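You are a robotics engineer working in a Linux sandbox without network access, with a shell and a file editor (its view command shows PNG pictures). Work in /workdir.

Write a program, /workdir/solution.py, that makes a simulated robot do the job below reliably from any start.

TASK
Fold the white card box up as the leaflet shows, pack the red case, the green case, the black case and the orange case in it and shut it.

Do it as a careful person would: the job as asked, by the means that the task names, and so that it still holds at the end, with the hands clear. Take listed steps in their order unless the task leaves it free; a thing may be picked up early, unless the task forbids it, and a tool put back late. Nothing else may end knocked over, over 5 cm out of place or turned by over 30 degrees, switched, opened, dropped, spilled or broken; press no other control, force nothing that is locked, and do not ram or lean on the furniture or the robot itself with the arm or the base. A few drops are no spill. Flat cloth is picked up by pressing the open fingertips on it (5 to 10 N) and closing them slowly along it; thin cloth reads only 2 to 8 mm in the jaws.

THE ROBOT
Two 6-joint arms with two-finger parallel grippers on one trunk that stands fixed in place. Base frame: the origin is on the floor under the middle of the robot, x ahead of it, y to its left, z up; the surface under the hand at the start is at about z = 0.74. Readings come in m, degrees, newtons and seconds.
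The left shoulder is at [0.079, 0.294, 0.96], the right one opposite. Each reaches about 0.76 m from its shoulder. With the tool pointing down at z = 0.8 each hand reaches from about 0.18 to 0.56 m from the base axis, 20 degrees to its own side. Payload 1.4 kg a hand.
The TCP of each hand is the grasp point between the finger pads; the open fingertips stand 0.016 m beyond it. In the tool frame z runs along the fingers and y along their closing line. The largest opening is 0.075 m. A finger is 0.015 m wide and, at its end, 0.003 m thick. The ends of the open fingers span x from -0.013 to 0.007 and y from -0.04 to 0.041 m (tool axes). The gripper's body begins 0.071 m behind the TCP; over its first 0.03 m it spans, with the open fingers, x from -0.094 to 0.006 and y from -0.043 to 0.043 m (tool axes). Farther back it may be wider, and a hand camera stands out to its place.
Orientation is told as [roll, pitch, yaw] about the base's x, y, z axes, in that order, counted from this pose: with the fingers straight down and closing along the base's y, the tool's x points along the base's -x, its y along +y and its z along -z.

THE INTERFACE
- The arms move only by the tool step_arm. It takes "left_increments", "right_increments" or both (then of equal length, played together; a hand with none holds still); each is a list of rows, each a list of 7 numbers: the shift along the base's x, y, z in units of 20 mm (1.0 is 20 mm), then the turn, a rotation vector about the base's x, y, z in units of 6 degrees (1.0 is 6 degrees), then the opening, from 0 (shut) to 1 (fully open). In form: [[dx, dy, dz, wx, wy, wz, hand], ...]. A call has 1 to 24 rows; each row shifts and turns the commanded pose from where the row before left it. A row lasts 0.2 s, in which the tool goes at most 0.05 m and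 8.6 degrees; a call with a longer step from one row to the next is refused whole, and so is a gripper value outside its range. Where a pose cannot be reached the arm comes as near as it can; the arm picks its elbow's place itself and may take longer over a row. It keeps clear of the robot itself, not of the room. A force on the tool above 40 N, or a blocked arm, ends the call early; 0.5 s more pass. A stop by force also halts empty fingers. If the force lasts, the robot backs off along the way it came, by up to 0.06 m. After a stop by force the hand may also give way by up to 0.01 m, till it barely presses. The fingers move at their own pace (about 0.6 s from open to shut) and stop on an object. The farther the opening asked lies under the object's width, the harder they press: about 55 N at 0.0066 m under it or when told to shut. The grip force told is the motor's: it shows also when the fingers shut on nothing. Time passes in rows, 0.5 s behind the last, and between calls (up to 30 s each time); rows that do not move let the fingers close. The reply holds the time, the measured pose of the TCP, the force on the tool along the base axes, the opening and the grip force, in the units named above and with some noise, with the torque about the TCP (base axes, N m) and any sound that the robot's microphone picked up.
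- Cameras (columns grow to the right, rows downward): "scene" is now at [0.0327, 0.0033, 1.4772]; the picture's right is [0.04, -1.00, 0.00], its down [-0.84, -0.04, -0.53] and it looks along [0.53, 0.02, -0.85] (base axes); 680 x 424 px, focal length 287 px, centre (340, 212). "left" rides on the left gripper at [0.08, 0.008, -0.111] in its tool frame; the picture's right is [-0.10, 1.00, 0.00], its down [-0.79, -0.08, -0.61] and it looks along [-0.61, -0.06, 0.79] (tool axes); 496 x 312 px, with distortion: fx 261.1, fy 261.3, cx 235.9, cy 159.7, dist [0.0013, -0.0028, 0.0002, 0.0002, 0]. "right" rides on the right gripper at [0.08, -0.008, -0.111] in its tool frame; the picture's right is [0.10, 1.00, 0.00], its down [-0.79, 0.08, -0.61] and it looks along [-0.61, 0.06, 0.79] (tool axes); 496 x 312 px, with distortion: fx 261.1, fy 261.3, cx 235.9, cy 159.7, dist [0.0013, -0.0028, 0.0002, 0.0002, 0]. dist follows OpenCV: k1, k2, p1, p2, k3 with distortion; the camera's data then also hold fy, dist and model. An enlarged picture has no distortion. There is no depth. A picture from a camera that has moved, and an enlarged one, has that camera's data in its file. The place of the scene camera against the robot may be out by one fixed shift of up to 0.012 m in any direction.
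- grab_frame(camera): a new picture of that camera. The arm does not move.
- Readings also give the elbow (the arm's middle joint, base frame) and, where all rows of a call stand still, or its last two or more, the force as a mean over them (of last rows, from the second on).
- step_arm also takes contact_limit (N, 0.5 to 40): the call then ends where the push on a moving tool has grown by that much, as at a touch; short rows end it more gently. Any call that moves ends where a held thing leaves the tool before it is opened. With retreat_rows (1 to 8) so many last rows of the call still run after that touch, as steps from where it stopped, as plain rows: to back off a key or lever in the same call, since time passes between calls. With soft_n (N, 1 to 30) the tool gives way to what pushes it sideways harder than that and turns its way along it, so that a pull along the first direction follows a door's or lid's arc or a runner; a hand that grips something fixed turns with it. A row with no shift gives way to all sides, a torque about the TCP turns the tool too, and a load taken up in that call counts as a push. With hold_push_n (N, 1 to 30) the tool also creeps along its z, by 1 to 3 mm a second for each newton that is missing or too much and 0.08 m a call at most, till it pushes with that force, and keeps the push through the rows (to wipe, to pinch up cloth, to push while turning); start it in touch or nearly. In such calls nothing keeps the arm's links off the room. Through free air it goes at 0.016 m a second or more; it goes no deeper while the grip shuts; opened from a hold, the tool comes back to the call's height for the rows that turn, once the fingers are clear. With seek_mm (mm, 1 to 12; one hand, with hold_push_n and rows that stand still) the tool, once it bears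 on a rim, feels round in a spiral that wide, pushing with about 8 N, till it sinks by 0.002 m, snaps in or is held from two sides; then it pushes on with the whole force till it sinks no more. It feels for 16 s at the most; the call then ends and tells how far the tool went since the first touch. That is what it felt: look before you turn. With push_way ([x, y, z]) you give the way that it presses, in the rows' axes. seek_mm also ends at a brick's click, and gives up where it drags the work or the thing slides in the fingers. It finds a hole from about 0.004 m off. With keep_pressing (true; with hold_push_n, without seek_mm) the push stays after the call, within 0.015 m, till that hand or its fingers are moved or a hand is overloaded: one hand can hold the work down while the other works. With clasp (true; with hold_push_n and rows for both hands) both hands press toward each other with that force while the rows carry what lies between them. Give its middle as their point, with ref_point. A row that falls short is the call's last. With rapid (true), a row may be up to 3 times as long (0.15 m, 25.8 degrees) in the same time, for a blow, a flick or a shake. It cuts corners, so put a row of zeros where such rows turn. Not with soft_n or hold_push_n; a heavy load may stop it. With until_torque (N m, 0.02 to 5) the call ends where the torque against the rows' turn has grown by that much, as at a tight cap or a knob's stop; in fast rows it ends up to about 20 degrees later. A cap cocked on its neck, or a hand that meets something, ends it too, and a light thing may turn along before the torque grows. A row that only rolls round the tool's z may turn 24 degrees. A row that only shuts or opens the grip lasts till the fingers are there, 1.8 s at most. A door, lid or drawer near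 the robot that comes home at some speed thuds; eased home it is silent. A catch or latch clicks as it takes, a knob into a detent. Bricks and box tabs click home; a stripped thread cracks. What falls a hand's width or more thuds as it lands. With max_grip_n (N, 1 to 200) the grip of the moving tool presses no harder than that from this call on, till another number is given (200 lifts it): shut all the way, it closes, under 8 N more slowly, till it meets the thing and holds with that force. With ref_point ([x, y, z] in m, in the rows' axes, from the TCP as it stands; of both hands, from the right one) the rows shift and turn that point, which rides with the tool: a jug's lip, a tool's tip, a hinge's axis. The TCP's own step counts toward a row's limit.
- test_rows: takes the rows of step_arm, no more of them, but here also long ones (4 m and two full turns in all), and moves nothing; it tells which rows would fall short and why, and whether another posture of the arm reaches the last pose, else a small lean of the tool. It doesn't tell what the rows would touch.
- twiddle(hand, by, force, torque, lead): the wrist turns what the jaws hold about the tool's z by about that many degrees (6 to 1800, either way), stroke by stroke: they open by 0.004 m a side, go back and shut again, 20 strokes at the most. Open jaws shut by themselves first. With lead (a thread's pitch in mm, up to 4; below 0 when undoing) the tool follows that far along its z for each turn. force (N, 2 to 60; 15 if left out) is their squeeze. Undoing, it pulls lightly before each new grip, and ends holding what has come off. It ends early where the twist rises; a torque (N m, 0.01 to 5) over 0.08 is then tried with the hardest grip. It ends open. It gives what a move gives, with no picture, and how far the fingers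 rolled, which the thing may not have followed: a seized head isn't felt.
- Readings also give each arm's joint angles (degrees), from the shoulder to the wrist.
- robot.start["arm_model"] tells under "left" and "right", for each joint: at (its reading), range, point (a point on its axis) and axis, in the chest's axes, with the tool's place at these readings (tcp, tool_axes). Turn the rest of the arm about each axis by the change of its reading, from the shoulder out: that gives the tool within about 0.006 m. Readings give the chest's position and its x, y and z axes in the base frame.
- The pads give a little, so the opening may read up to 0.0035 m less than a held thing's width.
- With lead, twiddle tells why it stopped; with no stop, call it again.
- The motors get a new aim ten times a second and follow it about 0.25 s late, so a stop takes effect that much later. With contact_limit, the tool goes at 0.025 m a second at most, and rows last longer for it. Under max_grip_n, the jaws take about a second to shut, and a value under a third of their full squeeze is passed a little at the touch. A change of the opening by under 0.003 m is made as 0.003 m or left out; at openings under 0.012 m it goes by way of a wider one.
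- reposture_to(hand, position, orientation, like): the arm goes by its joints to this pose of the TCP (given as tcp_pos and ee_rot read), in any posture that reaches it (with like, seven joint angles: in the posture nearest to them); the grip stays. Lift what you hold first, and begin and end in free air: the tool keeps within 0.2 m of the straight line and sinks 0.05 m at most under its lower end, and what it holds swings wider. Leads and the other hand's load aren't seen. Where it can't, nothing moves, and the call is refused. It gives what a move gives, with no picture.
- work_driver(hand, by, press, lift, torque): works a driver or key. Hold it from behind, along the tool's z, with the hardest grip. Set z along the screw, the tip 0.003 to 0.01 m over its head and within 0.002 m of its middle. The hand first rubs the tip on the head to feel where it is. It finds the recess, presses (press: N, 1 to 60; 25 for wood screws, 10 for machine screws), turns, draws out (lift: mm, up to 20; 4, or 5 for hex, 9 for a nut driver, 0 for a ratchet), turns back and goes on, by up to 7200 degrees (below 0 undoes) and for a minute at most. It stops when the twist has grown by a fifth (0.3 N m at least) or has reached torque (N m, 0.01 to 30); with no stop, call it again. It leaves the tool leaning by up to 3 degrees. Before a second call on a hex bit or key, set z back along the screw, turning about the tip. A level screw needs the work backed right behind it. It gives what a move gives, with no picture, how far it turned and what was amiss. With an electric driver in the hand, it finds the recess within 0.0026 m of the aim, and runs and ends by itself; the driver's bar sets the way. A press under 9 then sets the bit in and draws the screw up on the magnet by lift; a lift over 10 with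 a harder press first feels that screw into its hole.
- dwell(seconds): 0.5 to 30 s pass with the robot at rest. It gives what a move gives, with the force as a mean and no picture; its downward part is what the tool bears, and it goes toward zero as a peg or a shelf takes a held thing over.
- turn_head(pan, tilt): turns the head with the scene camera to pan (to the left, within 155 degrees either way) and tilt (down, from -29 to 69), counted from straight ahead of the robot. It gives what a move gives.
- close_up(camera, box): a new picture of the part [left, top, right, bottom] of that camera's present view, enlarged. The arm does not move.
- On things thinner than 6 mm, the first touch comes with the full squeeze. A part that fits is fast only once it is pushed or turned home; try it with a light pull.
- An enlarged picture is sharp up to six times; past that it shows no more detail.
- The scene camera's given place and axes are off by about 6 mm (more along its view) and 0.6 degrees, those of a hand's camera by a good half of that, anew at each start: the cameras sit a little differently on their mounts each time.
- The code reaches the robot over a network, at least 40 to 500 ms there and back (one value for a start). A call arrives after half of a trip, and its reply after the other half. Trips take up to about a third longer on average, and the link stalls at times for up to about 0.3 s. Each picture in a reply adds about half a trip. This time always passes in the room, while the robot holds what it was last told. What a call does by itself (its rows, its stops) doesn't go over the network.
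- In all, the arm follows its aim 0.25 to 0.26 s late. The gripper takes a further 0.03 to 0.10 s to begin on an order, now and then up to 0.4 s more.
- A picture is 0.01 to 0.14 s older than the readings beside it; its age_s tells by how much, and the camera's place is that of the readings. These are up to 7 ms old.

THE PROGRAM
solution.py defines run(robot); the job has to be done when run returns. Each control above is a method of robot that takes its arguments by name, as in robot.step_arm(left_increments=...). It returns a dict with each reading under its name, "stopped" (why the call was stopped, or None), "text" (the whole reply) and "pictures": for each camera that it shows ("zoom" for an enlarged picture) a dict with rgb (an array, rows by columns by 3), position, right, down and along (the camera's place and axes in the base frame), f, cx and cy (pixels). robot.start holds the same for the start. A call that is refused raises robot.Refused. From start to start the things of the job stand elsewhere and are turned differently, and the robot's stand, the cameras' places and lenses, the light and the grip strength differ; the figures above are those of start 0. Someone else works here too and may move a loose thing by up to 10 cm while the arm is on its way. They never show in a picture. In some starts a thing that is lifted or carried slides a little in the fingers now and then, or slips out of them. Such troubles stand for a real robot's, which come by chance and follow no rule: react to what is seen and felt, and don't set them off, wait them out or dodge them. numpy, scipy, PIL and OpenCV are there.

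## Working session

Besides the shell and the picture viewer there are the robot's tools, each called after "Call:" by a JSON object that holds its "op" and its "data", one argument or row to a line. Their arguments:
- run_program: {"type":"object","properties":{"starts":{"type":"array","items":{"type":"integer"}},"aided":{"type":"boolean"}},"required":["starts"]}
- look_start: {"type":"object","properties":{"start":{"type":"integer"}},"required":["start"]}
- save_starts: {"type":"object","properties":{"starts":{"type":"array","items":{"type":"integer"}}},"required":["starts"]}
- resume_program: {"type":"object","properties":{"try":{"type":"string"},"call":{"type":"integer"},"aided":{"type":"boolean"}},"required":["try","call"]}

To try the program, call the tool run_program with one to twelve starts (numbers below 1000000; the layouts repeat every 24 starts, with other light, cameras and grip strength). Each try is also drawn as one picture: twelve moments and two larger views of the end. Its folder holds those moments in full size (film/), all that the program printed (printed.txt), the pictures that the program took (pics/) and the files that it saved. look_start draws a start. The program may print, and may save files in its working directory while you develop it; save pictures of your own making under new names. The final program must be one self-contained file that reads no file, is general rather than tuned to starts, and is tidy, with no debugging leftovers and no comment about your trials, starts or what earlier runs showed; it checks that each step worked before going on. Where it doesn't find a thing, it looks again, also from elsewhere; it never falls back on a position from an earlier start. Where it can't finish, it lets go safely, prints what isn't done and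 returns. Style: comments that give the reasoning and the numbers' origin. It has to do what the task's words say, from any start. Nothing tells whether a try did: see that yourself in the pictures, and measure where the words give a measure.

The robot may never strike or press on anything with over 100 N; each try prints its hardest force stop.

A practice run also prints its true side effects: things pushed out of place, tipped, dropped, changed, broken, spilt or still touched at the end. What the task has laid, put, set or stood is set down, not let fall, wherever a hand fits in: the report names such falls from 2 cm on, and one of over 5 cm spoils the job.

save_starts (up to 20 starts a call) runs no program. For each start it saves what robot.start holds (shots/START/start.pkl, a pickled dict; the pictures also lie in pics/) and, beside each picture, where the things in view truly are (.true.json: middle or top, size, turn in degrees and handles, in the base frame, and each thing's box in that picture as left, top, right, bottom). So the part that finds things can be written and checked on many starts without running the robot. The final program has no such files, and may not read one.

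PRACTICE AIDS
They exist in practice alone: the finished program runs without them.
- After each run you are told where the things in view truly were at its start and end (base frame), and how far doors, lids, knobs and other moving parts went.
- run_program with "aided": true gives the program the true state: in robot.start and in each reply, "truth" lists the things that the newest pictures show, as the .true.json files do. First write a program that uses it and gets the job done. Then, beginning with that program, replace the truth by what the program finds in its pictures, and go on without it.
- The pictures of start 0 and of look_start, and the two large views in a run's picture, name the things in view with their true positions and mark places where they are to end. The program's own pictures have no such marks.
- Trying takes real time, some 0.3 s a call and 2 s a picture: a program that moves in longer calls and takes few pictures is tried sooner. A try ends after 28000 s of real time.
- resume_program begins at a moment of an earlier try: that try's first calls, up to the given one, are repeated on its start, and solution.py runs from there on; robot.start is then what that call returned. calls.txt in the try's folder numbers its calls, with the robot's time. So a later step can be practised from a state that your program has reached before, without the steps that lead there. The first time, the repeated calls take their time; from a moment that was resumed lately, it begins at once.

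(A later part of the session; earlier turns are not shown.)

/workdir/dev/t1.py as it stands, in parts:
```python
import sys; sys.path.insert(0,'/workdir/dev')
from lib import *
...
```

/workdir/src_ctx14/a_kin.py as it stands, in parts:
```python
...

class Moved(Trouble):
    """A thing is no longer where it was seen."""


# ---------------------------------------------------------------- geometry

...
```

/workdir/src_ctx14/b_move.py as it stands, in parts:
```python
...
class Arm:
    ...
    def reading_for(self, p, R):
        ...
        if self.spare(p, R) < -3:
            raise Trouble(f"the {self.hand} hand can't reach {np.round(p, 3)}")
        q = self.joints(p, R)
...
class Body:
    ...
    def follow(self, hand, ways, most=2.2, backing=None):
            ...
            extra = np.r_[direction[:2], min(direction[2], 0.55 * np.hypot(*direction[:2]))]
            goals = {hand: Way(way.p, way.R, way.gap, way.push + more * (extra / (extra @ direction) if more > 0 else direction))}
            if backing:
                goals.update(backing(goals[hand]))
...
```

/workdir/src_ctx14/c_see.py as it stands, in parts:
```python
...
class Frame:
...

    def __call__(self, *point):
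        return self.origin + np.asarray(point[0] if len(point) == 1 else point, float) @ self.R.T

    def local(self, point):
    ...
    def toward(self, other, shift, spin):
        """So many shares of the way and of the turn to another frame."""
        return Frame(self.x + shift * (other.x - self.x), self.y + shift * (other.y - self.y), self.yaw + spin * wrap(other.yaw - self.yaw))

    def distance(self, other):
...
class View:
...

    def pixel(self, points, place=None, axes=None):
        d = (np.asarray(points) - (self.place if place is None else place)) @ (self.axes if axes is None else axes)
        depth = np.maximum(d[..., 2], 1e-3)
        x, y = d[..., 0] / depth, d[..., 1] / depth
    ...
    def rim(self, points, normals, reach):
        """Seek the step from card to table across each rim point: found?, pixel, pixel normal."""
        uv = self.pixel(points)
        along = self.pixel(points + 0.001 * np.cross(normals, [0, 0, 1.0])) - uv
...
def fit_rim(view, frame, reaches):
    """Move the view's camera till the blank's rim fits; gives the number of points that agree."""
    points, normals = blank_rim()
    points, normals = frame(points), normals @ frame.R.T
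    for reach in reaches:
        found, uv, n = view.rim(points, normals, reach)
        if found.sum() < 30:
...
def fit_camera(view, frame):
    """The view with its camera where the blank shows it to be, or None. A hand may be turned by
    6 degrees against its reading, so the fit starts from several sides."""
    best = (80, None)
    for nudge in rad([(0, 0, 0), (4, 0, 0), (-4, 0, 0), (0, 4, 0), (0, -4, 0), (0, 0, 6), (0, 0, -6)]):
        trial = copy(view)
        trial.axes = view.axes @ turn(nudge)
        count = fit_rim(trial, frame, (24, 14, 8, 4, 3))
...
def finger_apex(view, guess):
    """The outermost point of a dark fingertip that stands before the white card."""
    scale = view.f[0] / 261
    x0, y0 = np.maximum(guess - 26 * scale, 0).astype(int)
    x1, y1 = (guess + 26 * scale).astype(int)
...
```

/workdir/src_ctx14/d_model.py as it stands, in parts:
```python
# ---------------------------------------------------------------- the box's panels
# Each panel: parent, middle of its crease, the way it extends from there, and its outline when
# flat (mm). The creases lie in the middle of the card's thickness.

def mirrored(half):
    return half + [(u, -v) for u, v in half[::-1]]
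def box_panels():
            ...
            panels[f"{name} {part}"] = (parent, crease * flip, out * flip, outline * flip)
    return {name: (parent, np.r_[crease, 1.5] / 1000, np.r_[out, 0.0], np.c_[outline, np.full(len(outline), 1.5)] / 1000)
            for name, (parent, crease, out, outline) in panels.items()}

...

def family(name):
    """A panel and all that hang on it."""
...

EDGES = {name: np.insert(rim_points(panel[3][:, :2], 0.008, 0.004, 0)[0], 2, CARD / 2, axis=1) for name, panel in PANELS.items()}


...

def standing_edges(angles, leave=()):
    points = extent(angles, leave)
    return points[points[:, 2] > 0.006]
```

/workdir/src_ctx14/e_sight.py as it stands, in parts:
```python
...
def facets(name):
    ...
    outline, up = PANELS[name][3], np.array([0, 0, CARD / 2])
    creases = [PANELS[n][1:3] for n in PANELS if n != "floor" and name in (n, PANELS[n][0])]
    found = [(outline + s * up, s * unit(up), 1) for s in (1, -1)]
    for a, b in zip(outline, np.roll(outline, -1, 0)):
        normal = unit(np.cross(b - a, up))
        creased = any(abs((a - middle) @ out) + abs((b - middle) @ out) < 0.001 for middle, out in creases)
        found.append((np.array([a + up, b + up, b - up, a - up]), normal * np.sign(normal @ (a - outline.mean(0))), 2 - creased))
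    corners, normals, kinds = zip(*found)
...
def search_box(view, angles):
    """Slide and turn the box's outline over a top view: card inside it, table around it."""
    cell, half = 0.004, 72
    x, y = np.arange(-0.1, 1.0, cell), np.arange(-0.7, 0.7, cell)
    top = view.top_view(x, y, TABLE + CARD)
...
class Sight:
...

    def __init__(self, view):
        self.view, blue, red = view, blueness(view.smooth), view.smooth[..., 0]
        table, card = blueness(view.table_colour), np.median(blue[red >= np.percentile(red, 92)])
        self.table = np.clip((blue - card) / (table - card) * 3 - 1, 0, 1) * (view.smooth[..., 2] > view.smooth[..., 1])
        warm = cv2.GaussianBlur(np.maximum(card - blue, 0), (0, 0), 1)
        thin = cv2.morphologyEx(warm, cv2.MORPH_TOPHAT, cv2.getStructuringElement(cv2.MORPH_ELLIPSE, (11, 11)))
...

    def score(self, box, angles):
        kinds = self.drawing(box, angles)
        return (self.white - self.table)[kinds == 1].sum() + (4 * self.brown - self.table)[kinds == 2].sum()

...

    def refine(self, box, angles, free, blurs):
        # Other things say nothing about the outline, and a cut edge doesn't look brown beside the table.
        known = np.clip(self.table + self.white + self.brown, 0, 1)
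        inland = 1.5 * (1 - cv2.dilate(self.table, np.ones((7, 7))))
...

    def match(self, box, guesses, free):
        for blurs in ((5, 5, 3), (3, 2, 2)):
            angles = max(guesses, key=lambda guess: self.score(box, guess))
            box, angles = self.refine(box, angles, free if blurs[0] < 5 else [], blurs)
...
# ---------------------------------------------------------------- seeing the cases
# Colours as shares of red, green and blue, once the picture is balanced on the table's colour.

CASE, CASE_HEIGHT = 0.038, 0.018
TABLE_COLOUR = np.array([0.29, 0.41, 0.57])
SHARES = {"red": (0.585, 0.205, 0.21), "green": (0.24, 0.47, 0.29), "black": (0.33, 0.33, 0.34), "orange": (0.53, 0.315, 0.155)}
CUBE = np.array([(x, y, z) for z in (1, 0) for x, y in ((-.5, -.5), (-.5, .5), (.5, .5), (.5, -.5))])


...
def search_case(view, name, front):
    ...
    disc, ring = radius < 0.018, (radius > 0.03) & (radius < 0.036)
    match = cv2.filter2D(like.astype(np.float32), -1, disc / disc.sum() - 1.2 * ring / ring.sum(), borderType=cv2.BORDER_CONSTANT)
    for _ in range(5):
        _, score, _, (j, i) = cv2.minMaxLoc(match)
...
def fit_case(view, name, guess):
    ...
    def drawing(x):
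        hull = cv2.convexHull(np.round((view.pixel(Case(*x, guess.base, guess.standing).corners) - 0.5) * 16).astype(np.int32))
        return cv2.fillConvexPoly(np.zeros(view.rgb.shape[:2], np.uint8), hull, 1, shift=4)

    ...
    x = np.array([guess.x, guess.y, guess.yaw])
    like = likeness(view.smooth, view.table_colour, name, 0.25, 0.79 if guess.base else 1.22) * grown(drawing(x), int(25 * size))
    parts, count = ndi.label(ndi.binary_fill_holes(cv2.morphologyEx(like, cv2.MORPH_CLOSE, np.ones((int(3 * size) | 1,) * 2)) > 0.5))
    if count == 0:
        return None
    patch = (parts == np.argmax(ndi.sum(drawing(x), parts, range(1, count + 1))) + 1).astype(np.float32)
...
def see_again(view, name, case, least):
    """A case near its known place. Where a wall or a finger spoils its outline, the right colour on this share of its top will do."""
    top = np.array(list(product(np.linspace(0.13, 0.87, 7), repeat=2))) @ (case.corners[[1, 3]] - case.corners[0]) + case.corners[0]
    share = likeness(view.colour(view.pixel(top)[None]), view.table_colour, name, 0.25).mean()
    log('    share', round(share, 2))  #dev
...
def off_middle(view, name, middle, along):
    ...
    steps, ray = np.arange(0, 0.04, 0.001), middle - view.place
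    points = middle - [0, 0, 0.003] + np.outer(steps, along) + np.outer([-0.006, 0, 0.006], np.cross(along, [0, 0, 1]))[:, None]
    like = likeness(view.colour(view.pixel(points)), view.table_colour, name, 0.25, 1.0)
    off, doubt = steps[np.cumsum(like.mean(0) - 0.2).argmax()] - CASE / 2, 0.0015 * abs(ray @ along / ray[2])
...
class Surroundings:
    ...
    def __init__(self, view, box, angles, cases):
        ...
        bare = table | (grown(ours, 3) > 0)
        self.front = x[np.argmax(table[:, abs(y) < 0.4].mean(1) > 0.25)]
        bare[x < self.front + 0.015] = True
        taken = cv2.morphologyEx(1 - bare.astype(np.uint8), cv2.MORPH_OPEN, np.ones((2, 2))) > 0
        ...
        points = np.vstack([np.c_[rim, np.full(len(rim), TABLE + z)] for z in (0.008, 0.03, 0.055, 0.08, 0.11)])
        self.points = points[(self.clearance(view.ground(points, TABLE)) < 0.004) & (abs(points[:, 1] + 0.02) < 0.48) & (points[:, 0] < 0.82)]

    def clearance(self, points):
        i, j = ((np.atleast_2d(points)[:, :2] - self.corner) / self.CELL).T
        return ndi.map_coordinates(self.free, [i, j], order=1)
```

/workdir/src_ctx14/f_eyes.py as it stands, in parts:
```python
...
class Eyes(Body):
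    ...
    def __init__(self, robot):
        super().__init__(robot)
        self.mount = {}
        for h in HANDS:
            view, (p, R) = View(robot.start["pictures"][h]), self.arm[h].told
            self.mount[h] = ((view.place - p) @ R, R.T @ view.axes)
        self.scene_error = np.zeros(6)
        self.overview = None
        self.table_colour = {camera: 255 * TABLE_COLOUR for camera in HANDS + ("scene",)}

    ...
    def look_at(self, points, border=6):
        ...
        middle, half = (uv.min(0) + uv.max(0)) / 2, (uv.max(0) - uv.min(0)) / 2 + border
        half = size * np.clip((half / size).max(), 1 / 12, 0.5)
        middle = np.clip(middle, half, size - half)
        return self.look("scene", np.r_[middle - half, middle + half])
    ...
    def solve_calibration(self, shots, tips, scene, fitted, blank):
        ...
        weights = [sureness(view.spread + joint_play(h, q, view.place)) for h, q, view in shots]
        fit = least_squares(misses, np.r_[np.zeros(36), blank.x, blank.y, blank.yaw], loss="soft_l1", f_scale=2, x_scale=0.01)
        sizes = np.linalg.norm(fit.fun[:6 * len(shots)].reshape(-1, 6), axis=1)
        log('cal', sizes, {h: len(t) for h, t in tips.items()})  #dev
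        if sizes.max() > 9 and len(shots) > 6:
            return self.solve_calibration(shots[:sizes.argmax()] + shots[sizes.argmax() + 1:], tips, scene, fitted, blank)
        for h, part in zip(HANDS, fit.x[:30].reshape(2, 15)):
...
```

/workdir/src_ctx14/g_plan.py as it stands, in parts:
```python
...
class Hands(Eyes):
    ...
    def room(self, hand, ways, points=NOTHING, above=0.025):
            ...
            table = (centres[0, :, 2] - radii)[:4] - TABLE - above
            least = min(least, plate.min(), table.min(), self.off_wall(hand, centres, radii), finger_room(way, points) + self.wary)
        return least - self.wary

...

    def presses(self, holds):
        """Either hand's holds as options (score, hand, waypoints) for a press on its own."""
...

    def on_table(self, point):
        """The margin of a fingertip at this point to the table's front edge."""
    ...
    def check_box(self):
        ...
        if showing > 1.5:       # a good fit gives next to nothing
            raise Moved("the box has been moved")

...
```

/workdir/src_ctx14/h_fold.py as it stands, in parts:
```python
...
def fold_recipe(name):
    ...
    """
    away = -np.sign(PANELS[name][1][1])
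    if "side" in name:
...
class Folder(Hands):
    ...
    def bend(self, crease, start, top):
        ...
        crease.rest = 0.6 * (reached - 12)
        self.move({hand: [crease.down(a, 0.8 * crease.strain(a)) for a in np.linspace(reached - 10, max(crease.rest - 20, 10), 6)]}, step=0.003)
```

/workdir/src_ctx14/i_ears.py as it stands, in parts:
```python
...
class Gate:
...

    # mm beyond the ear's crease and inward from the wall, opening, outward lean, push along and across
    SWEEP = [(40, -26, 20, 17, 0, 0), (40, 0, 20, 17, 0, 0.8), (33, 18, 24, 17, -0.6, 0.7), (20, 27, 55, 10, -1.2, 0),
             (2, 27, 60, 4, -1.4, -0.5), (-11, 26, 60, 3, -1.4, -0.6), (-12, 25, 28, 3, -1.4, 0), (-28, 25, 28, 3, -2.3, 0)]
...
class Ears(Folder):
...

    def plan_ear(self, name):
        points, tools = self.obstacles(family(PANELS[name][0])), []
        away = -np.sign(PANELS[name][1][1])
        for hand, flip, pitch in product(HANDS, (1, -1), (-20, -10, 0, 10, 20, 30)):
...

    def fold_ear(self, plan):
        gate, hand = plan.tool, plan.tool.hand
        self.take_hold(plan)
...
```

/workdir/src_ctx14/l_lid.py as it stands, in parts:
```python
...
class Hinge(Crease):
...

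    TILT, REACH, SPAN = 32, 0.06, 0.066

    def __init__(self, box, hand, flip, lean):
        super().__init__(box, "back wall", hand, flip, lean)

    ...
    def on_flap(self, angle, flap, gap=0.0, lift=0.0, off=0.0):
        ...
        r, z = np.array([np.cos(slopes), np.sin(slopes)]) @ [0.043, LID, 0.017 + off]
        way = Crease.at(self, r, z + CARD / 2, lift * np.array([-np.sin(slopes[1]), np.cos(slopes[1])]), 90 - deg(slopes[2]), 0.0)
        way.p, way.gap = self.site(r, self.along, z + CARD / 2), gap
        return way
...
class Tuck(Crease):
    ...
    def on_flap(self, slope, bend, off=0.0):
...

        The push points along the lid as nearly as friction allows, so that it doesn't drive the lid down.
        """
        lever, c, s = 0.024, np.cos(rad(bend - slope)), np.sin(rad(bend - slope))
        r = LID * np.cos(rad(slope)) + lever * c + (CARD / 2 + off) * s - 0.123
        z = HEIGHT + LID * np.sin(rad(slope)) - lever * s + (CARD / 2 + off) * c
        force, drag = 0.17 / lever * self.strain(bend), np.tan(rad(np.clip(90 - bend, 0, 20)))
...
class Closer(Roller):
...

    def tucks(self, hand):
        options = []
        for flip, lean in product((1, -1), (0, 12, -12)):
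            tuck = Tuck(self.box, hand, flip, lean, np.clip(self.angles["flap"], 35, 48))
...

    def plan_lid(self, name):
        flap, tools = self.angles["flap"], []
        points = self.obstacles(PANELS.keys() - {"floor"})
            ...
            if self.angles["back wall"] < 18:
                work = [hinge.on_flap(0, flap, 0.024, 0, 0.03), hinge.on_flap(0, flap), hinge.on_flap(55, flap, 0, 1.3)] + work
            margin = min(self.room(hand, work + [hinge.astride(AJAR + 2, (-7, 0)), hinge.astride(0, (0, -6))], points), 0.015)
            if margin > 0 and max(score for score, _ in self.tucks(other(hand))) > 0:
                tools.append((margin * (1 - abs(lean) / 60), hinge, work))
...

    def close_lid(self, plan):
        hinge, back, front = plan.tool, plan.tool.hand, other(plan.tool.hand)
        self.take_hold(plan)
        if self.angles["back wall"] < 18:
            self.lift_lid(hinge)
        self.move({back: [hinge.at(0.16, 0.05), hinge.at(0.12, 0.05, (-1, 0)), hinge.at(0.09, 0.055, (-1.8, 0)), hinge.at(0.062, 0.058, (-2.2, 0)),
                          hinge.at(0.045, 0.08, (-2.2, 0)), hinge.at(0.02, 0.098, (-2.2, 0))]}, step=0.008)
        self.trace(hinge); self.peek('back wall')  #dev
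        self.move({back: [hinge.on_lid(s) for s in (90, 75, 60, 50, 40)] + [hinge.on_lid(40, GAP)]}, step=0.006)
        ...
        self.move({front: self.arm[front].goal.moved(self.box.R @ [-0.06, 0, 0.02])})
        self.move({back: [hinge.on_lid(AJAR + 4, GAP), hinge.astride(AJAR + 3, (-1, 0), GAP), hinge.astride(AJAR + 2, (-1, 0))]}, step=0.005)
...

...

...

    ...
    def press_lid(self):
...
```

```bash
cd /workdir && cat > /tmp/tidy.py <<'EOF'
import sys; sys.path.insert(0,'/workdir/dev')
from ed import *
sub('a_kin.py','''class Moved(Trouble):
    """A thing is no longer where it was seen."""


''','')
sub('g_plan.py','raise Moved(','raise Trouble(')
sub('m_carry.py','raise Moved(','raise Trouble(')
sub('b_move.py','''            goals = {hand: Way(way.p, way.R, way.gap, way.push + more * (extra / (extra @ direction) if more > 0 else direction))}
''','''            extra = more * (extra / (extra @ direction) if more > 0 else direction)
            goals = {hand: Way(way.p, way.R, way.gap, way.push + extra)}
''')

# c_see
sub('c_see.py','''        return Frame(self.x + shift * (other.x - self.x), self.y + shift * (other.y - self.y), self.yaw + spin * wrap(other.yaw - self.yaw))
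''','''        x, y, _ = self.origin + shift * (other.origin - self.origin)
        return Frame(x, y, self.yaw + spin * wrap(other.yaw - self.yaw))
''')
sub('c_see.py','''    def __call__(self, *point):
''','''    def __call__(self, *point):
        """Points of this frame, in the base frame."""
''')
sub('c_see.py','''    def pixel(self, points, place=None, axes=None):
''','''    def pixel(self, points, place=None, axes=None):
        """Where points lie in the picture, by OpenCV's model of the lens."""
''')
sub('c_see.py','''        """Seek the step from card to table across each rim point: found?, pixel, pixel normal."""
''','''        """Seek the step from card to table within reach (pixels) across each rim point.

        Red drops most there; a parabola through the steepest drop places it between the pixels.
        Gives which steps were found, their pixels, and the normals in the picture.
        """
''')
sub('c_see.py','''    """Move the view's camera till the blank's rim fits; gives the number of points that agree."""
''','''    """Move the view's camera till the blank's rim fits; gives the number of points that agree.

    The view's spread is the covariance of its camera's pose, for points that scatter by 0.4 pixels.
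    """
''')
sub('c_see.py','''    """The view with its camera where the blank shows it to be, or None. A hand may be turned by
    6 degrees against its reading, so the fit starts from several sides."""
''','''    """The view with its camera where the blank shows it to be, or None.

    A hand may be turned by 6 degrees against its reading, so the fit starts from several sides.
    A quarter of the rim's points (80) must agree, and about half of them (140) end the search.
    """
''')
sub('c_see.py','''    """The outermost point of a dark fingertip that stands before the white card."""
    scale = view.f[0] / 261
''','''    """The outermost point of a dark fingertip that reaches into the picture from below, before the white card."""
    scale = view.f[0] / 261     # how much the picture is enlarged
''')

# d_model
sub('d_model.py','''EDGES = {name: np.insert(rim_points(panel[3][:, :2], 0.008, 0.004, 0)[0], 2, CARD / 2, axis=1) for name, panel in PANELS.items()}
''','''EDGES = {name: np.insert(rim_points(panel.outline[:, :2], 0.008, 0.004, 0)[0], 2, CARD / 2, axis=1)
         for name, panel in PANELS.items()}
''')
sub('d_model.py','''# Each panel: parent, middle of its crease, the way it extends from there, and its outline when
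# flat (mm). The creases lie in the middle of the card's thickness.

def''','''# Each panel: its parent, the middle of its crease, the way it extends from there, and its outline
# when flat. They are written in mm, as measured. The creases lie in the middle of the card's thickness.

Panel = namedtuple("Panel", "parent crease out outline")


def''')
sub('d_model.py','''    return {name: (parent, np.r_[crease, 1.5] / 1000, np.r_[out, 0.0], np.c_[outline, np.full(len(outline), 1.5)] / 1000)
''','''    return {name: Panel(parent, np.r_[crease, 1.5] / 1000, np.r_[out, 0.0], np.c_[outline, [1.5] * len(outline)] / 1000)
''')
sub('d_model.py','''def standing_edges(angles, leave=()):
''','''def standing_edges(angles, leave=()):
    """Those of the points that a finger can't pass over."""
''')
sub('d_model.py','''def family(name):''','''def side_of(name):
    """1 for a panel of the box's left half, -1 for one of its right half."""
    return np.sign(PANELS[name].crease[1])


def family(name):''')
import re,glob
for f in glob.glob('/workdir/src/[a-w]_*.py'):
    s=open(f).read()
    s=s.replace('np.sign(PANELS[name][1][1])','side_of(name)')
    s=s.replace('PANELS[n][1:3]','(PANELS[n].crease, PANELS[n].out)')
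    s=re.sub(r'PANELS\[([^\]]+)\]\[(\d)\]',lambda m:'PANELS[%s].%s'%(m[1],'parent crease out outline'.split()[int(m[2])]),s)
    open(f,'w').write(s)

# e_sight
sub('e_sight.py','''        normal = unit(np.cross(b - a, up))
''','''        normal = unit(np.cross(b - a, up))
        normal *= np.sign(normal @ (a - outline.mean(0)))
''')
sub('e_sight.py','normal * np.sign(normal @ (a - outline.mean(0))), 2 - creased))','normal, 2 - creased))')
sub('e_sight.py','''    """Slide and turn the box's outline over a top view: card inside it, table around it."""
    cell, half = 0.004, 72
''','''    """Slide and turn the box's outline over a top view: card inside it, table around it."""
    cell, half = 0.004, 72      # the pattern reaches a little beyond the blank's farthest corner, at 0.26 m
''')
sub('e_sight.py','''    def __init__(self, view):
        self.view, blue, red''','''    def __init__(self, view):
        # Light and colour cast vary, so each hue is placed between the table's and that of the brightest card.
        self.view, blue, red''')
sub('e_sight.py','''        warm = cv2.GaussianBlur(''','''        # A cut edge is a thin line that is warmer than the card; a red or orange case is too wide for that.
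        warm = cv2.GaussianBlur(''')
sub('e_sight.py','''    def score(self, box, angles):
''','''    def score(self, box, angles):
        """How well the drawing agrees. The few cut edges count most: they alone show a panel against white card."""
''')
sub('e_sight.py','''    def refine(self, box, angles, free, blurs):
''','''    def refine(self, box, angles, free, blurs):
        """A better place, and better angles for the free panels."""
''')
sub('e_sight.py','''    def match(self, box, guesses, free):
''','''    def match(self, box, guesses, free):
        """From coarse to fine: first the place alone, then the angles too."""
''')
sub('e_sight.py','''SHARES = {"red": (0.585, 0.205, 0.21), "green": (0.24, 0.47, 0.29), "black": (0.33, 0.33, 0.34), "orange": (0.53, 0.315, 0.155)}
''','''SHARES = {"red": (0.585, 0.205, 0.21), "green": (0.24, 0.47, 0.29),
          "black": (0.33, 0.33, 0.34), "orange": (0.53, 0.315, 0.155)}
''')
sub('e_sight.py','''# Colours as shares of red, green and blue, once the picture is balanced on the table's colour.
''','''# Sizes and colours are measured on pictures. Colours are shares of red, green and blue, once the
# picture is balanced on the table's colour.
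''')
sub('e_sight.py','''    match = cv2.filter2D(like.astype(np.float32), -1, disc / disc.sum() - 1.2 * ring / ring.sum(), borderType=cv2.BORDER_CONSTANT)
''','''    pattern = disc / disc.sum() - 1.2 * ring / ring.sum()     # the colour within the case's edges, none beyond its corners
    match = cv2.filter2D(like.astype(np.float32), -1, pattern, borderType=cv2.BORDER_CONSTANT)
''')
sub('e_sight.py','''        hull = cv2.convexHull(np.round((view.pixel(Case(*x, guess.base, guess.standing).corners) - 0.5) * 16).astype(np.int32))
''','''        corners = view.pixel(Case(*x, guess.base, guess.standing).corners) - 0.5
        hull = cv2.convexHull(np.round(corners * 16).astype(np.int32))
''')
sub('e_sight.py','''    like = likeness(view.smooth, view.table_colour, name, 0.25, 0.79 if guess.base else 1.22) * grown(drawing(x), int(25 * size))
    parts, count = ndi.label(ndi.binary_fill_holes(cv2.morphologyEx(like, cv2.MORPH_CLOSE, np.ones((int(3 * size) | 1,) * 2)) > 0.5))
''','''    like = likeness(view.smooth, view.table_colour, name, 0.25, 0.79 if guess.base else 1.22)
    like = cv2.morphologyEx(like * grown(drawing(x), int(25 * size)), cv2.MORPH_CLOSE, np.ones((int(3 * size) | 1,) * 2))
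    parts, count = ndi.label(ndi.binary_fill_holes(like > 0.5))
''')
sub('e_sight.py','''    """A case near its known place. Where a wall or a finger spoils its outline, the right colour on this share of its top will do."""
    top = np.array(list(product(np.linspace(0.13, 0.87, 7), repeat=2))) @ (case.corners[[1, 3]] - case.corners[0]) + case.corners[0]
''','''    """A case near its known place, or None.

    Where a wall or a finger spoils its outline, the right colour on the least share of its top will do.
    """
    grid = np.array(list(product(np.linspace(0.13, 0.87, 7), repeat=2)))
    top = case.corners[0] + grid @ (case.corners[[1, 3]] - case.corners[0])
''')
sub('e_sight.py','''    points = middle - [0, 0, 0.003] + np.outer(steps, along) + np.outer([-0.006, 0, 0.006], np.cross(along, [0, 0, 1]))[:, None]
''','''    lanes = np.outer([-0.006, 0, 0.006], np.cross(along, [0, 0, 1]))
    points = middle - [0, 0, 0.003] + np.outer(steps, along) + lanes[:, None]
''')
sub('e_sight.py','''        self.points = points[(self.clearance(view.ground(points, TABLE)) < 0.004) & (abs(points[:, 1] + 0.02) < 0.48) & (points[:, 0] < 0.82)]

    def clearance(self, points):
''','''        in_reach = (abs(points[:, 1] + 0.02) < 0.48) & (points[:, 0] < 0.82)
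        self.points = points[in_reach & (self.clearance(view.ground(points, TABLE)) < 0.004)]

    def clearance(self, points):
        """How far each point is from where the table is taken, seen from above."""
''')
sub('e_sight.py','''        self.front = x[np.argmax(table[:, abs(y) < 0.4].mean(1) > 0.25)]
''','''        self.front = x[np.argmax(table[:, abs(y) < 0.4].mean(1) > 0.25)]    # the table's edge; card may hang over it
''')

# f_eyes
sub('f_eyes.py','''        fit = least_squares(misses, np.r_[np.zeros(36), blank.x, blank.y, blank.yaw], loss="soft_l1", f_scale=2, x_scale=0.01)
''','''        start = np.r_[np.zeros(36), blank.x, blank.y, blank.yaw]     # 15 errors for each hand, 6 for the head
        fit = least_squares(misses, start, loss="soft_l1", f_scale=2, x_scale=0.01)
''')
sub('f_eyes.py','''        if sizes.max() > 9 and len(shots) > 6:
''','''        if sizes.max() > 9 and len(shots) > 6:      # a shot that misses by nine times its spread was fitted wrongly
''')
sub('f_eyes.py','''        self.mount = {}
''','''        self.mount = {}                     # place and axes of each hand's camera on its tool
''')
sub('f_eyes.py','''        self.scene_error = np.zeros(6)
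        self.overview = None
''','''        self.scene_error = np.zeros(6)      # shift and turn of the head's camera against its data
        self.overview = None                # the head's last whole picture
''')
sub('f_eyes.py','''        half = size * np.clip((half / size).max(), 1 / 12, 0.5)
''','''        half = size * np.clip((half / size).max(), 1 / 12, 0.5)     # it is sharp up to six times
''')

# g_plan
sub('g_plan.py','''            least = min(least, plate.min(), table.min(), self.off_wall(hand, centres, radii), finger_room(way, points) + self.wary)
''','''            wall = self.off_wall(hand, centres, radii)
            least = min(least, plate.min(), table.min(), wall, finger_room(way, points) + self.wary)
''')
# h_fold
sub('h_fold.py','''        self.move({hand: [crease.down(a, 0.8 * crease.strain(a)) for a in np.linspace(reached - 10, max(crease.rest - 20, 10), 6)]}, step=0.003)
''','''        angles = np.linspace(reached - 10, max(crease.rest - 20, 10), 6)
        self.move({hand: [crease.down(a, 0.8 * crease.strain(a)) for a in angles]}, step=0.003)
''')
# i_ears
sub('i_ears.py','''    # mm beyond the ear's crease and inward from the wall, opening, outward lean, push along and across
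''','''    # mm beyond the ear's crease and inward from the wall, opening (mm), outward lean, push along and across.
    # The path is an arc round the crease, about half of the ear's length from it; the pushes are what it resists with.
''')
sub('i_ears.py','''    def plan_ear(self, name):
''','''    def plan_ear(self, name):
        """Of the hands' poses that have room, the best is the one whose leading edge stands most upright."""
''')
sub('i_ears.py','''    def fold_ear(self, plan):
''','''    def fold_ear(self, plan):
''')
# l_lid
sub('l_lid.py','''    TILT, REACH, SPAN = 32, 0.06, 0.066
''','''    TILT = 32       # the hand leans back by so much, to stay clear of the rising lid
    REACH = 0.06    # the finger meets the lid near its middle
    SPAN = 0.066    # the opening that puts one fingertip there and the other behind the back wall
''')
sub('l_lid.py','''        way = Crease.at(self, r, z + CARD / 2, lift * np.array([-np.sin(slopes[1]), np.cos(slopes[1])]), 90 - deg(slopes[2]), 0.0)
''','''        push = lift * np.array([-np.sin(slopes[1]), np.cos(slopes[1])])
        way = Crease.at(self, r, z + CARD / 2, push, 90 - deg(slopes[2]), 0.0)
''')
sub('l_lid.py','''        r = LID * np.cos(rad(slope)) + lever * c + (CARD / 2 + off) * s - 0.123
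''','''        r = LID * np.cos(rad(slope)) + lever * c + (CARD / 2 + off) * s - 0.123     # less the floor's length
''')
sub('l_lid.py','''        The push points along the lid as nearly as friction allows, so that it doesn't drive the lid down.
''','''        The flap's crease yields at 0.17 N m. The push points along the lid as nearly as friction
        allows, so that it doesn't drive the lid down.
''')
sub('l_lid.py','''    def tucks(self, hand):
''','''    def tucks(self, hand):
        """Options (score, tool) for the hand that tucks the flap in."""
''')
sub('l_lid.py','''    def plan_lid(self, name):
''','''    def plan_lid(self):
        """A lid that lies nearly flat has to be lifted by its flap first."""
''')
sub('n_job.py','return self.plan_lid, self.close_lid','return lambda _: self.plan_lid(), self.close_lid')
sub('l_lid.py','''                work = [hinge.on_flap(0, flap, 0.024, 0, 0.03), hinge.on_flap(0, flap), hinge.on_flap(55, flap, 0, 1.3)] + work
            margin = min(self.room(hand, work + [hinge.astride(AJAR + 2, (-7, 0)), hinge.astride(0, (0, -6))], points), 0.015)
''','''                work[:0] = hinge.on_flap(0, flap, 0.024, 0, 0.03), hinge.on_flap(0, flap), hinge.on_flap(55, flap, 0, 1.3)
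            alone = [hinge.astride(AJAR + 2, (-7, 0)), hinge.astride(0, (0, -6))]    # once the other hand has let go
            margin = min(self.room(hand, work + alone, points), 0.015)
''')
sub('l_lid.py','''    def close_lid(self, plan):
''','''    def close_lid(self, plan):
        """Push the back wall upright from under the lid, bring the lid over till it is ajar, and tuck the flap in."""
''')
sub('l_lid.py','''        self.move({back: [hinge.at(0.16, 0.05), hinge.at(0.12, 0.05, (-1, 0)), hinge.at(0.09, 0.055, (-1.8, 0)), hinge.at(0.062, 0.058, (-2.2, 0)),
                          hinge.at(0.045, 0.08, (-2.2, 0)), hinge.at(0.02, 0.098, (-2.2, 0))]}, step=0.008)
''','''        self.move({back: [hinge.at(r / 1000, z / 1000, (-push, 0)) for r, z, push in Hinge.RISE]}, step=0.008)
''')
sub('l_lid.py','''    def __init__(self, box, hand, flip, lean):
        super().__init__(box, "back wall"''','''    def __init__(self, box, hand, flip, lean):
        super().__init__(box, "back wall"''')
sub('l_lid.py','''and the other behind the back wall
''','''and the other behind the back wall
    # r and z (mm) and forward push: low at first, so that the back wall's crease yields and not the lid's.
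    RISE = [(160, 50, 0), (120, 50, 1), (90, 55, 1.8), (62, 58, 2.2), (45, 80, 2.2), (20, 98, 2.2)]
''')
sub('l_lid.py','''        self.move({back: [hinge.on_lid(AJAR + 4, GAP), hinge.astride(AJAR + 3, (-1, 0), GAP), hinge.astride(AJAR + 2, (-1, 0))]}, step=0.005)
''','''        ways = [hinge.on_lid(AJAR + 4, GAP), hinge.astride(AJAR + 3, (-1, 0), GAP), hinge.astride(AJAR + 2, (-1, 0))]
        self.move({back: ways}, step=0.005)
''')
sub('l_lid.py','''        self.move({hand: [hinge.on_flap(a, flap, 0, 1.3 * min(a / 12, 1)) for a in (4, 9, 16, 24, 34, 44, 55)]}, step=0.008, spin=3.0)
''','''        ways = [hinge.on_flap(a, flap, 0, 1.3 * min(a / 12, 1)) for a in (4, 9, 16, 24, 34, 44, 55)]
        self.move({hand: ways}, step=0.008, spin=3.0)
''')
sub('l_lid.py','''        self.move({hand: [hinge.on_flap(44, flap, 0, 0.8), hinge.on_flap(27, flap), hinge.on_flap(27, flap, 0.03)]}, step=0.008, spin=3.0, rest=1)
''','''        # From 55 degrees the back wall springs back to 27, where the fingers can open.
        ways = [hinge.on_flap(44, flap, 0, 0.8), hinge.on_flap(27, flap), hinge.on_flap(27, flap, 0.03)]
        self.move({hand: ways}, step=0.008, spin=3.0, rest=1)
''')
sub('l_lid.py','''        if self.arm[hand].gap < 0.001:''','''        if self.arm[hand].gap < CARD / 3:''')
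sub('l_lid.py','''        outward, stiffen, bend = hinge.site.R[:, 0], [0.0], 101
''','''        outward, stiffen, bend = hinge.site.R[:, 0], 0.0, 101
''')
sub('l_lid.py','''            stiffen[0] -= 0.7 * SOFTEST * self.arm[back].miss() @ outward
            return {back: hinge.astride(slope, (stiffen[0] - max(way.push @ outward, 1), 0))}
''','''            nonlocal stiffen
            stiffen -= 0.7 * SOFTEST * self.arm[back].miss() @ outward
            return {back: hinge.astride(slope, (stiffen - max(way.push @ outward, 1), 0))}
''')
sub('l_lid.py','''        low = tuck.on_flap(17, bend)
''','''        # The flap is kept bent while the lid goes down, till its edge is behind the front wall.
        low = tuck.on_flap(17, bend)
''')
sub('l_lid.py','''        hand, ways = self.reach([(score, hand, [way.moved(0, 0, 0.09), Way(way.p + [0, 0, HEIGHT - CARD / 2], way.R, 0.0, way.push)])
                                 for score, hand, (_, way) in self.presses(lambda h: self.holds(h, [(-0.02, 0)], 10, NOTHING))])
''','''        options = [(min(margin, 0.01) / (1 + 100 * cost), hand,
                    [way.moved(0, 0, 0.09), Way(way.p + [0, 0, HEIGHT - CARD / 2], way.R, 0.0, way.push)])
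                   for hand in HANDS for margin, cost, way in self.holds(hand, [(-0.02, 0)], 10, NOTHING)]
        hand, ways = self.reach(options)
''')
between('g_plan.py','    def presses(self, holds):','    def on_table(','')
sub('m_carry.py','''        """How far the box would be from other things and from the robot's plate, and its floor from tipping off the table."""
''','''        """How far the box would be from other things, from the robot's plate, and from tipping off the table."""
''')
sub('m_carry.py','''        reach = np.hypot(grid[:, 0] - 0.06, abs(grid[:, 1]) - 0.3)  # an upright hand works best 0.26 to 0.46 m from its shoulder
''','''        # An upright hand works best 0.26 to 0.46 m from its shoulder.
        reach = np.hypot(grid[:, 0] - 0.06, abs(grid[:, 1]) - 0.3)
''')
sub('n_job.py','''FOLDS = {"left side": 62, "right side": 62, "left front ear": 66, "right front ear": 66, "left back ear": 85, "right back ear": 85,
         "wall top": 25, "front wall": 80, "right wing": 87, "left wing": 87, "flap": 33}
''','''FOLDS = {"left side": 62, "right side": 62,
         "left front ear": 66, "right front ear": 66, "left back ear": 85, "right back ear": 85,
         "wall top": 25, "front wall": 80, "right wing": 87, "left wing": 87, "flap": 33}
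''')
sub('n_job.py','''            shifts = [k * 0.02 * unit([*direction, 0]) for k in range(7) for direction in ((0.06, 0.3 * s) - way.p[:2], (1, 0))]
''','''            # A pose out of reach is drawn toward the shoulder, and one too near the trunk is moved ahead.
            directions = unit([0.06 - way.p[0], 0.3 * s - way.p[1], 0]), unit([1, 0, 0])
            shifts = [k * 0.02 * direction for k in range(7) for direction in directions]
''')
EOF
python3 /tmp/tidy.py && grep -n "presses(" src/*.py; ./final.sh && awk 'length>122 {print NR": "length": "$0}' solution.py; python3 - <<'EOF'
import sys; sys.path.insert(0,'/workdir')
import solution as S
print(len(S.blank_rim()[0]))
EOF
```

```text
src/k_wall.py:111:            yield list(self.side_presses(other(roll.hand), name, waiting))
src/k_wall.py:112:        yield list(self.top_presses(other(roll.hand), self.balls(roll.hand, *roll.ways(Roll.PINCH))))
src/k_wall.py:114:    def side_presses(self, hand, name, there):
src/k_wall.py:125:    def top_presses(self, hand, there):
unused globals ['facets']
unused attributes []
unknown self attributes ['CELL', 'REACH', 'SPAN', 'TILT']
long lines 0
2442 solution.py
326: 123:         """Let the robot find its own way through free air. Unlike rows, which are relative, this sets the command anew."""
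866: 123:     pattern = disc / disc.sum() - 1.2 * ring / ring.sum()     # the colour within the case's edges, none beyond its corners
1048: 125:             return x[:6], x[6:9] + (a - A @ TIP) - (b - B @ TIP), self.mount[h][0] + x[9:12], turn(x[12:]) @ self.mount[h][1]
1179: 124:         """The least margin (m) to joint limits, the robot's plate, the wall, these points, and a height above the table."""
1322: 123:         """Join the best tools (score, tool, work) of each hand with the other hand's holds that keep clear of the work."""
1548: 124:              (2, 27, 60, 4, -1.4, -0.5), (-11, 26, 60, 3, -1.4, -0.6), (-12, 25, 28, 3, -1.4, 0), (-28, 25, 28, 3, -2.3, 0)]
1753: 123:         return [self.at((r + gap * np.cos(rad(tilt))) / 1000, (z - gap * np.sin(rad(tilt))) / 1000, push, tilt, gap / 1000)
1896: 123:         self.follow(front, dense([tuck.on_flap(AJAR, a) for a in np.linspace(tuck.rest, bend, 8)], 0.003), backing=backing)
2018: 124:             if all(np.linalg.norm(self.cases[name].origin - self.cases[earlier].origin) > CASE + 0.003 for earlier in done):
2026: 123:         """Hand, grip and last waypoint that bring a case to one of the places (cost, point), turned to one of the yaws."""
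2113: 123:         free = [(0.01 * np.linalg.norm(p - self.cases[name].origin), p) for p in points if distances(p, others)[0] > 0.036]
2129: 124:         cost = (0.05 * np.linalg.norm(grid - self.cases[name].origin, axis=1) + 0.4 * np.maximum(abs(reach - 0.36) - 0.1, 0)
2156: 123:             options.append((margin * np.cos(rad(veer)) ** 2 * (1 + 60 * over - (pitch + abs(roll) / 3) / 400), hand, ways))
2248: 124:             stages = (6, 0, 0), (25, 10, 3), (45, 5, 0), (25, 45, 5), (40, 55, 25), (54, 75, 45), (62, 55, 38), (75, 70, 25)
2387: 123:                 later = np.vstack([place(footprint({}) * 1.2) for place in self.stations()[bool(self.tries["wall top"]):]])
278
```

```bash
cd /workdir && python3 - <<'EOF'
import sys; sys.path.insert(0,'/workdir/dev')
from ed import *
sub('c_see.py',"A quarter of the rim's points (80) must agree, and about half of them (140) end the search.","Of the rim's 278 points, 80 must agree, and half of them end the search.")
EOF
./mk.sh x0 && tail -4 solution.py && ./sm.sh 113
```

```text
        snap(j, np.vstack([a[0][0][:10], b[0][0][:10]])); snap(j, 'left'); snap(j, 'right')
PEEK = ('front wall', 'back wall')
def run(robot):
    _run(Tap(robot))
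113_start0: 1:ls 2:rs(A) 3:rs(C) 4:rs 5:lfe 6:rfe 7:lbe 8:rbe 9:wt(A) 10:wt(A) 11:wt(C) 12:wt 13:fw <click, click> 14:rw 15:lw 16:lw 17:flap 18:red 19:green 20:black 21:orange 22:lid 23:DONE t1149 | fw=89 wt=94 iw=85 bw=87 lid=96 flap=83 lfe=90 lbe=89 rfe=90 rbe=89
113_start1: 1:ls 2:rs(A) 3:rs(C) 4:rs 5:lfe 6:rfe 7:lbe 8:rbe 9:wt(A) 10:wt(A) 11:wt(C) 12:wt 13:fw <click, click> 14:rw 15:lw S [a move was cut short: stopped in row 1 (left hand): the arm was blocked; the commanded pose is now the measured one] 16:lw 17:lw 18:lw 19:flap 20:red 21:green 22:black 23:orange [the right hand can't reach [0.46 0.   0.8 ]] S 24:orange 25:lid 26:DONE t1785 | fw=89 wt=94 iw=85 bw=88 lid=96 flap=84 lfe=90 lbe=90 lw=94 rbe=90
113_start10: 1:ls 2:rs(A) 3:rs(C) 4:rs 5:lfe 6:rfe 7:lbe 8:rbe 9:wt(C) 10:wt 11:fw <click, click> 12:rw 13:lw(C) 14:lw 15:flap 16:red 17:green 18:black 19:orange 20:lid(C) 21:lid 22:DONE t1126 | fw=89 wt=93 iw=86 bw=87 lid=96 flap=83 lbe=89 rfe=90 rbe=89 rw=91
113_start13: 1:ls 2:rs(A) 3:rs(A) 4:rs(C) 5:rs 6:lfe 7:rfe 8:lbe 9:rbe 10:wt(C) 11:wt 12:fw <click, click> 13:rw 14:lw 15:flap 16:red 17:green 18:flap 19:black 20:orange 21:lid 22:DONE t1171 | fw=89 wt=94 iw=85 bw=87 lid=96 flap=84 lfe=90 lbe=90 rfe=90 rbe=90
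113_start15: 1:ls 2:rs(A) [the black case has been moved] 3:rs(A) 4:rs(C) 5:rs 6:lfe 7:rfe 8:lbe 9:rbe 10:wt(C) 11:wt 12:fw(C) 13:fw(C) 14:fw <click, click> 15:rw 16:lw 17:lw 18:flap 19:red 20:green 21:black 22:orange 23:orange 24:lid 25:DONE t1486 | fw=89 wt=94 iw=86 bw=87 lid=96 flap=83 lbe=89 lw=95 rfe=90 rbe=89
113_start2: 1:ls 2:rs(A) 3:rs(C) 4:rs 5:lfe 6:rfe 7:lbe 8:rbe 9:wt(C) [the fingers missed the side wall] 10:ls 11:wt(C) 12:wt 13:fw 14:tabs <click, click> 15:rw 16:lw S [a move was cut short: right hand out of reach, approached as far as the arm can: row 3 (row 3: the arm would meet the other arm; s] 17:lw 18:lw 19:flap 20:red [the red case has been moved] 21:red 22:green 23:green 24:green 25:green 26:green 27:black 28:orange 29:lid(C) 30:lid 31:DONE t1503 | fw=89 wt=94 iw=85 bw=87 lid=96 flap=83 lbe=89 lw=90 rfe=90 rbe=89
113_start3: 1:ls 2:rs(A) 3:rs(C) 4:rs 5:lfe 6:rfe 7:lbe 8:rbe 9:wt(A) 10:wt(C) 11:wt 12:fw <click, click> 13:rw 14:lw 15:flap 16:red 17:green 18:black 19:orange 20:lid 21:DONE t1220 | fw=89 wt=94 iw=85 bw=87 lid=96 flap=83 lfe=90 lbe=89 rbe=89 rw=92
113_start6: 1:ls 2:rs(C) 3:rs 4:lfe 5:lfe 6:rfe 7:rfe 8:lbe 9:rbe 10:wt(A) 11:wt(A) [the green case has been moved] 12:wt(A) 13:wt(A) 14:wt(C) 15:wt 16:fw <click, click> 17:rw 18:rw 19:lw 20:lw [the finger slipped off the left wing] S 21:lw 22:flap 23:red 24:green 25:black 26:orange 27:lid 28:DONE t1424 | fw=89 wt=95 iw=84 bw=87 lid=96 flap=83 lfe=90 lbe=89 rfe=90 rbe=89
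113_start7: 1:ls 2:ls 3:rs(C) 4:rs 5:lfe 6:rfe 7:lbe 8:rbe 9:wt(A) 10:wt(A) 11:wt(C) 12:wt 13:fw <click, click> 14:rw 15:lw 16:flap 17:red 18:green 19:black 20:orange 21:lid 22:DONE t1388 | fw=89 wt=93 iw=86 bw=87 lid=96 flap=84 lfe=90 lbe=90 rfe=90 rbe=90
113_start9: 1:ls 2:rs(A) 3:rs(C) 4:rs 5:lfe 6:rfe 7:lbe 8:rbe 9:wt(A) 10:wt(C) 11:wt 12:fw <click, click> 13:rw 14:lw(C) 15:lw 16:flap 17:red 18:green 19:black 20:orange 21:lid(C) 22:lid 23:DONE t1121 | fw=89 wt=94 iw=85 bw=87 lid=96 flap=83 lbe=89 lw=90 rbe=90 rw=89
```

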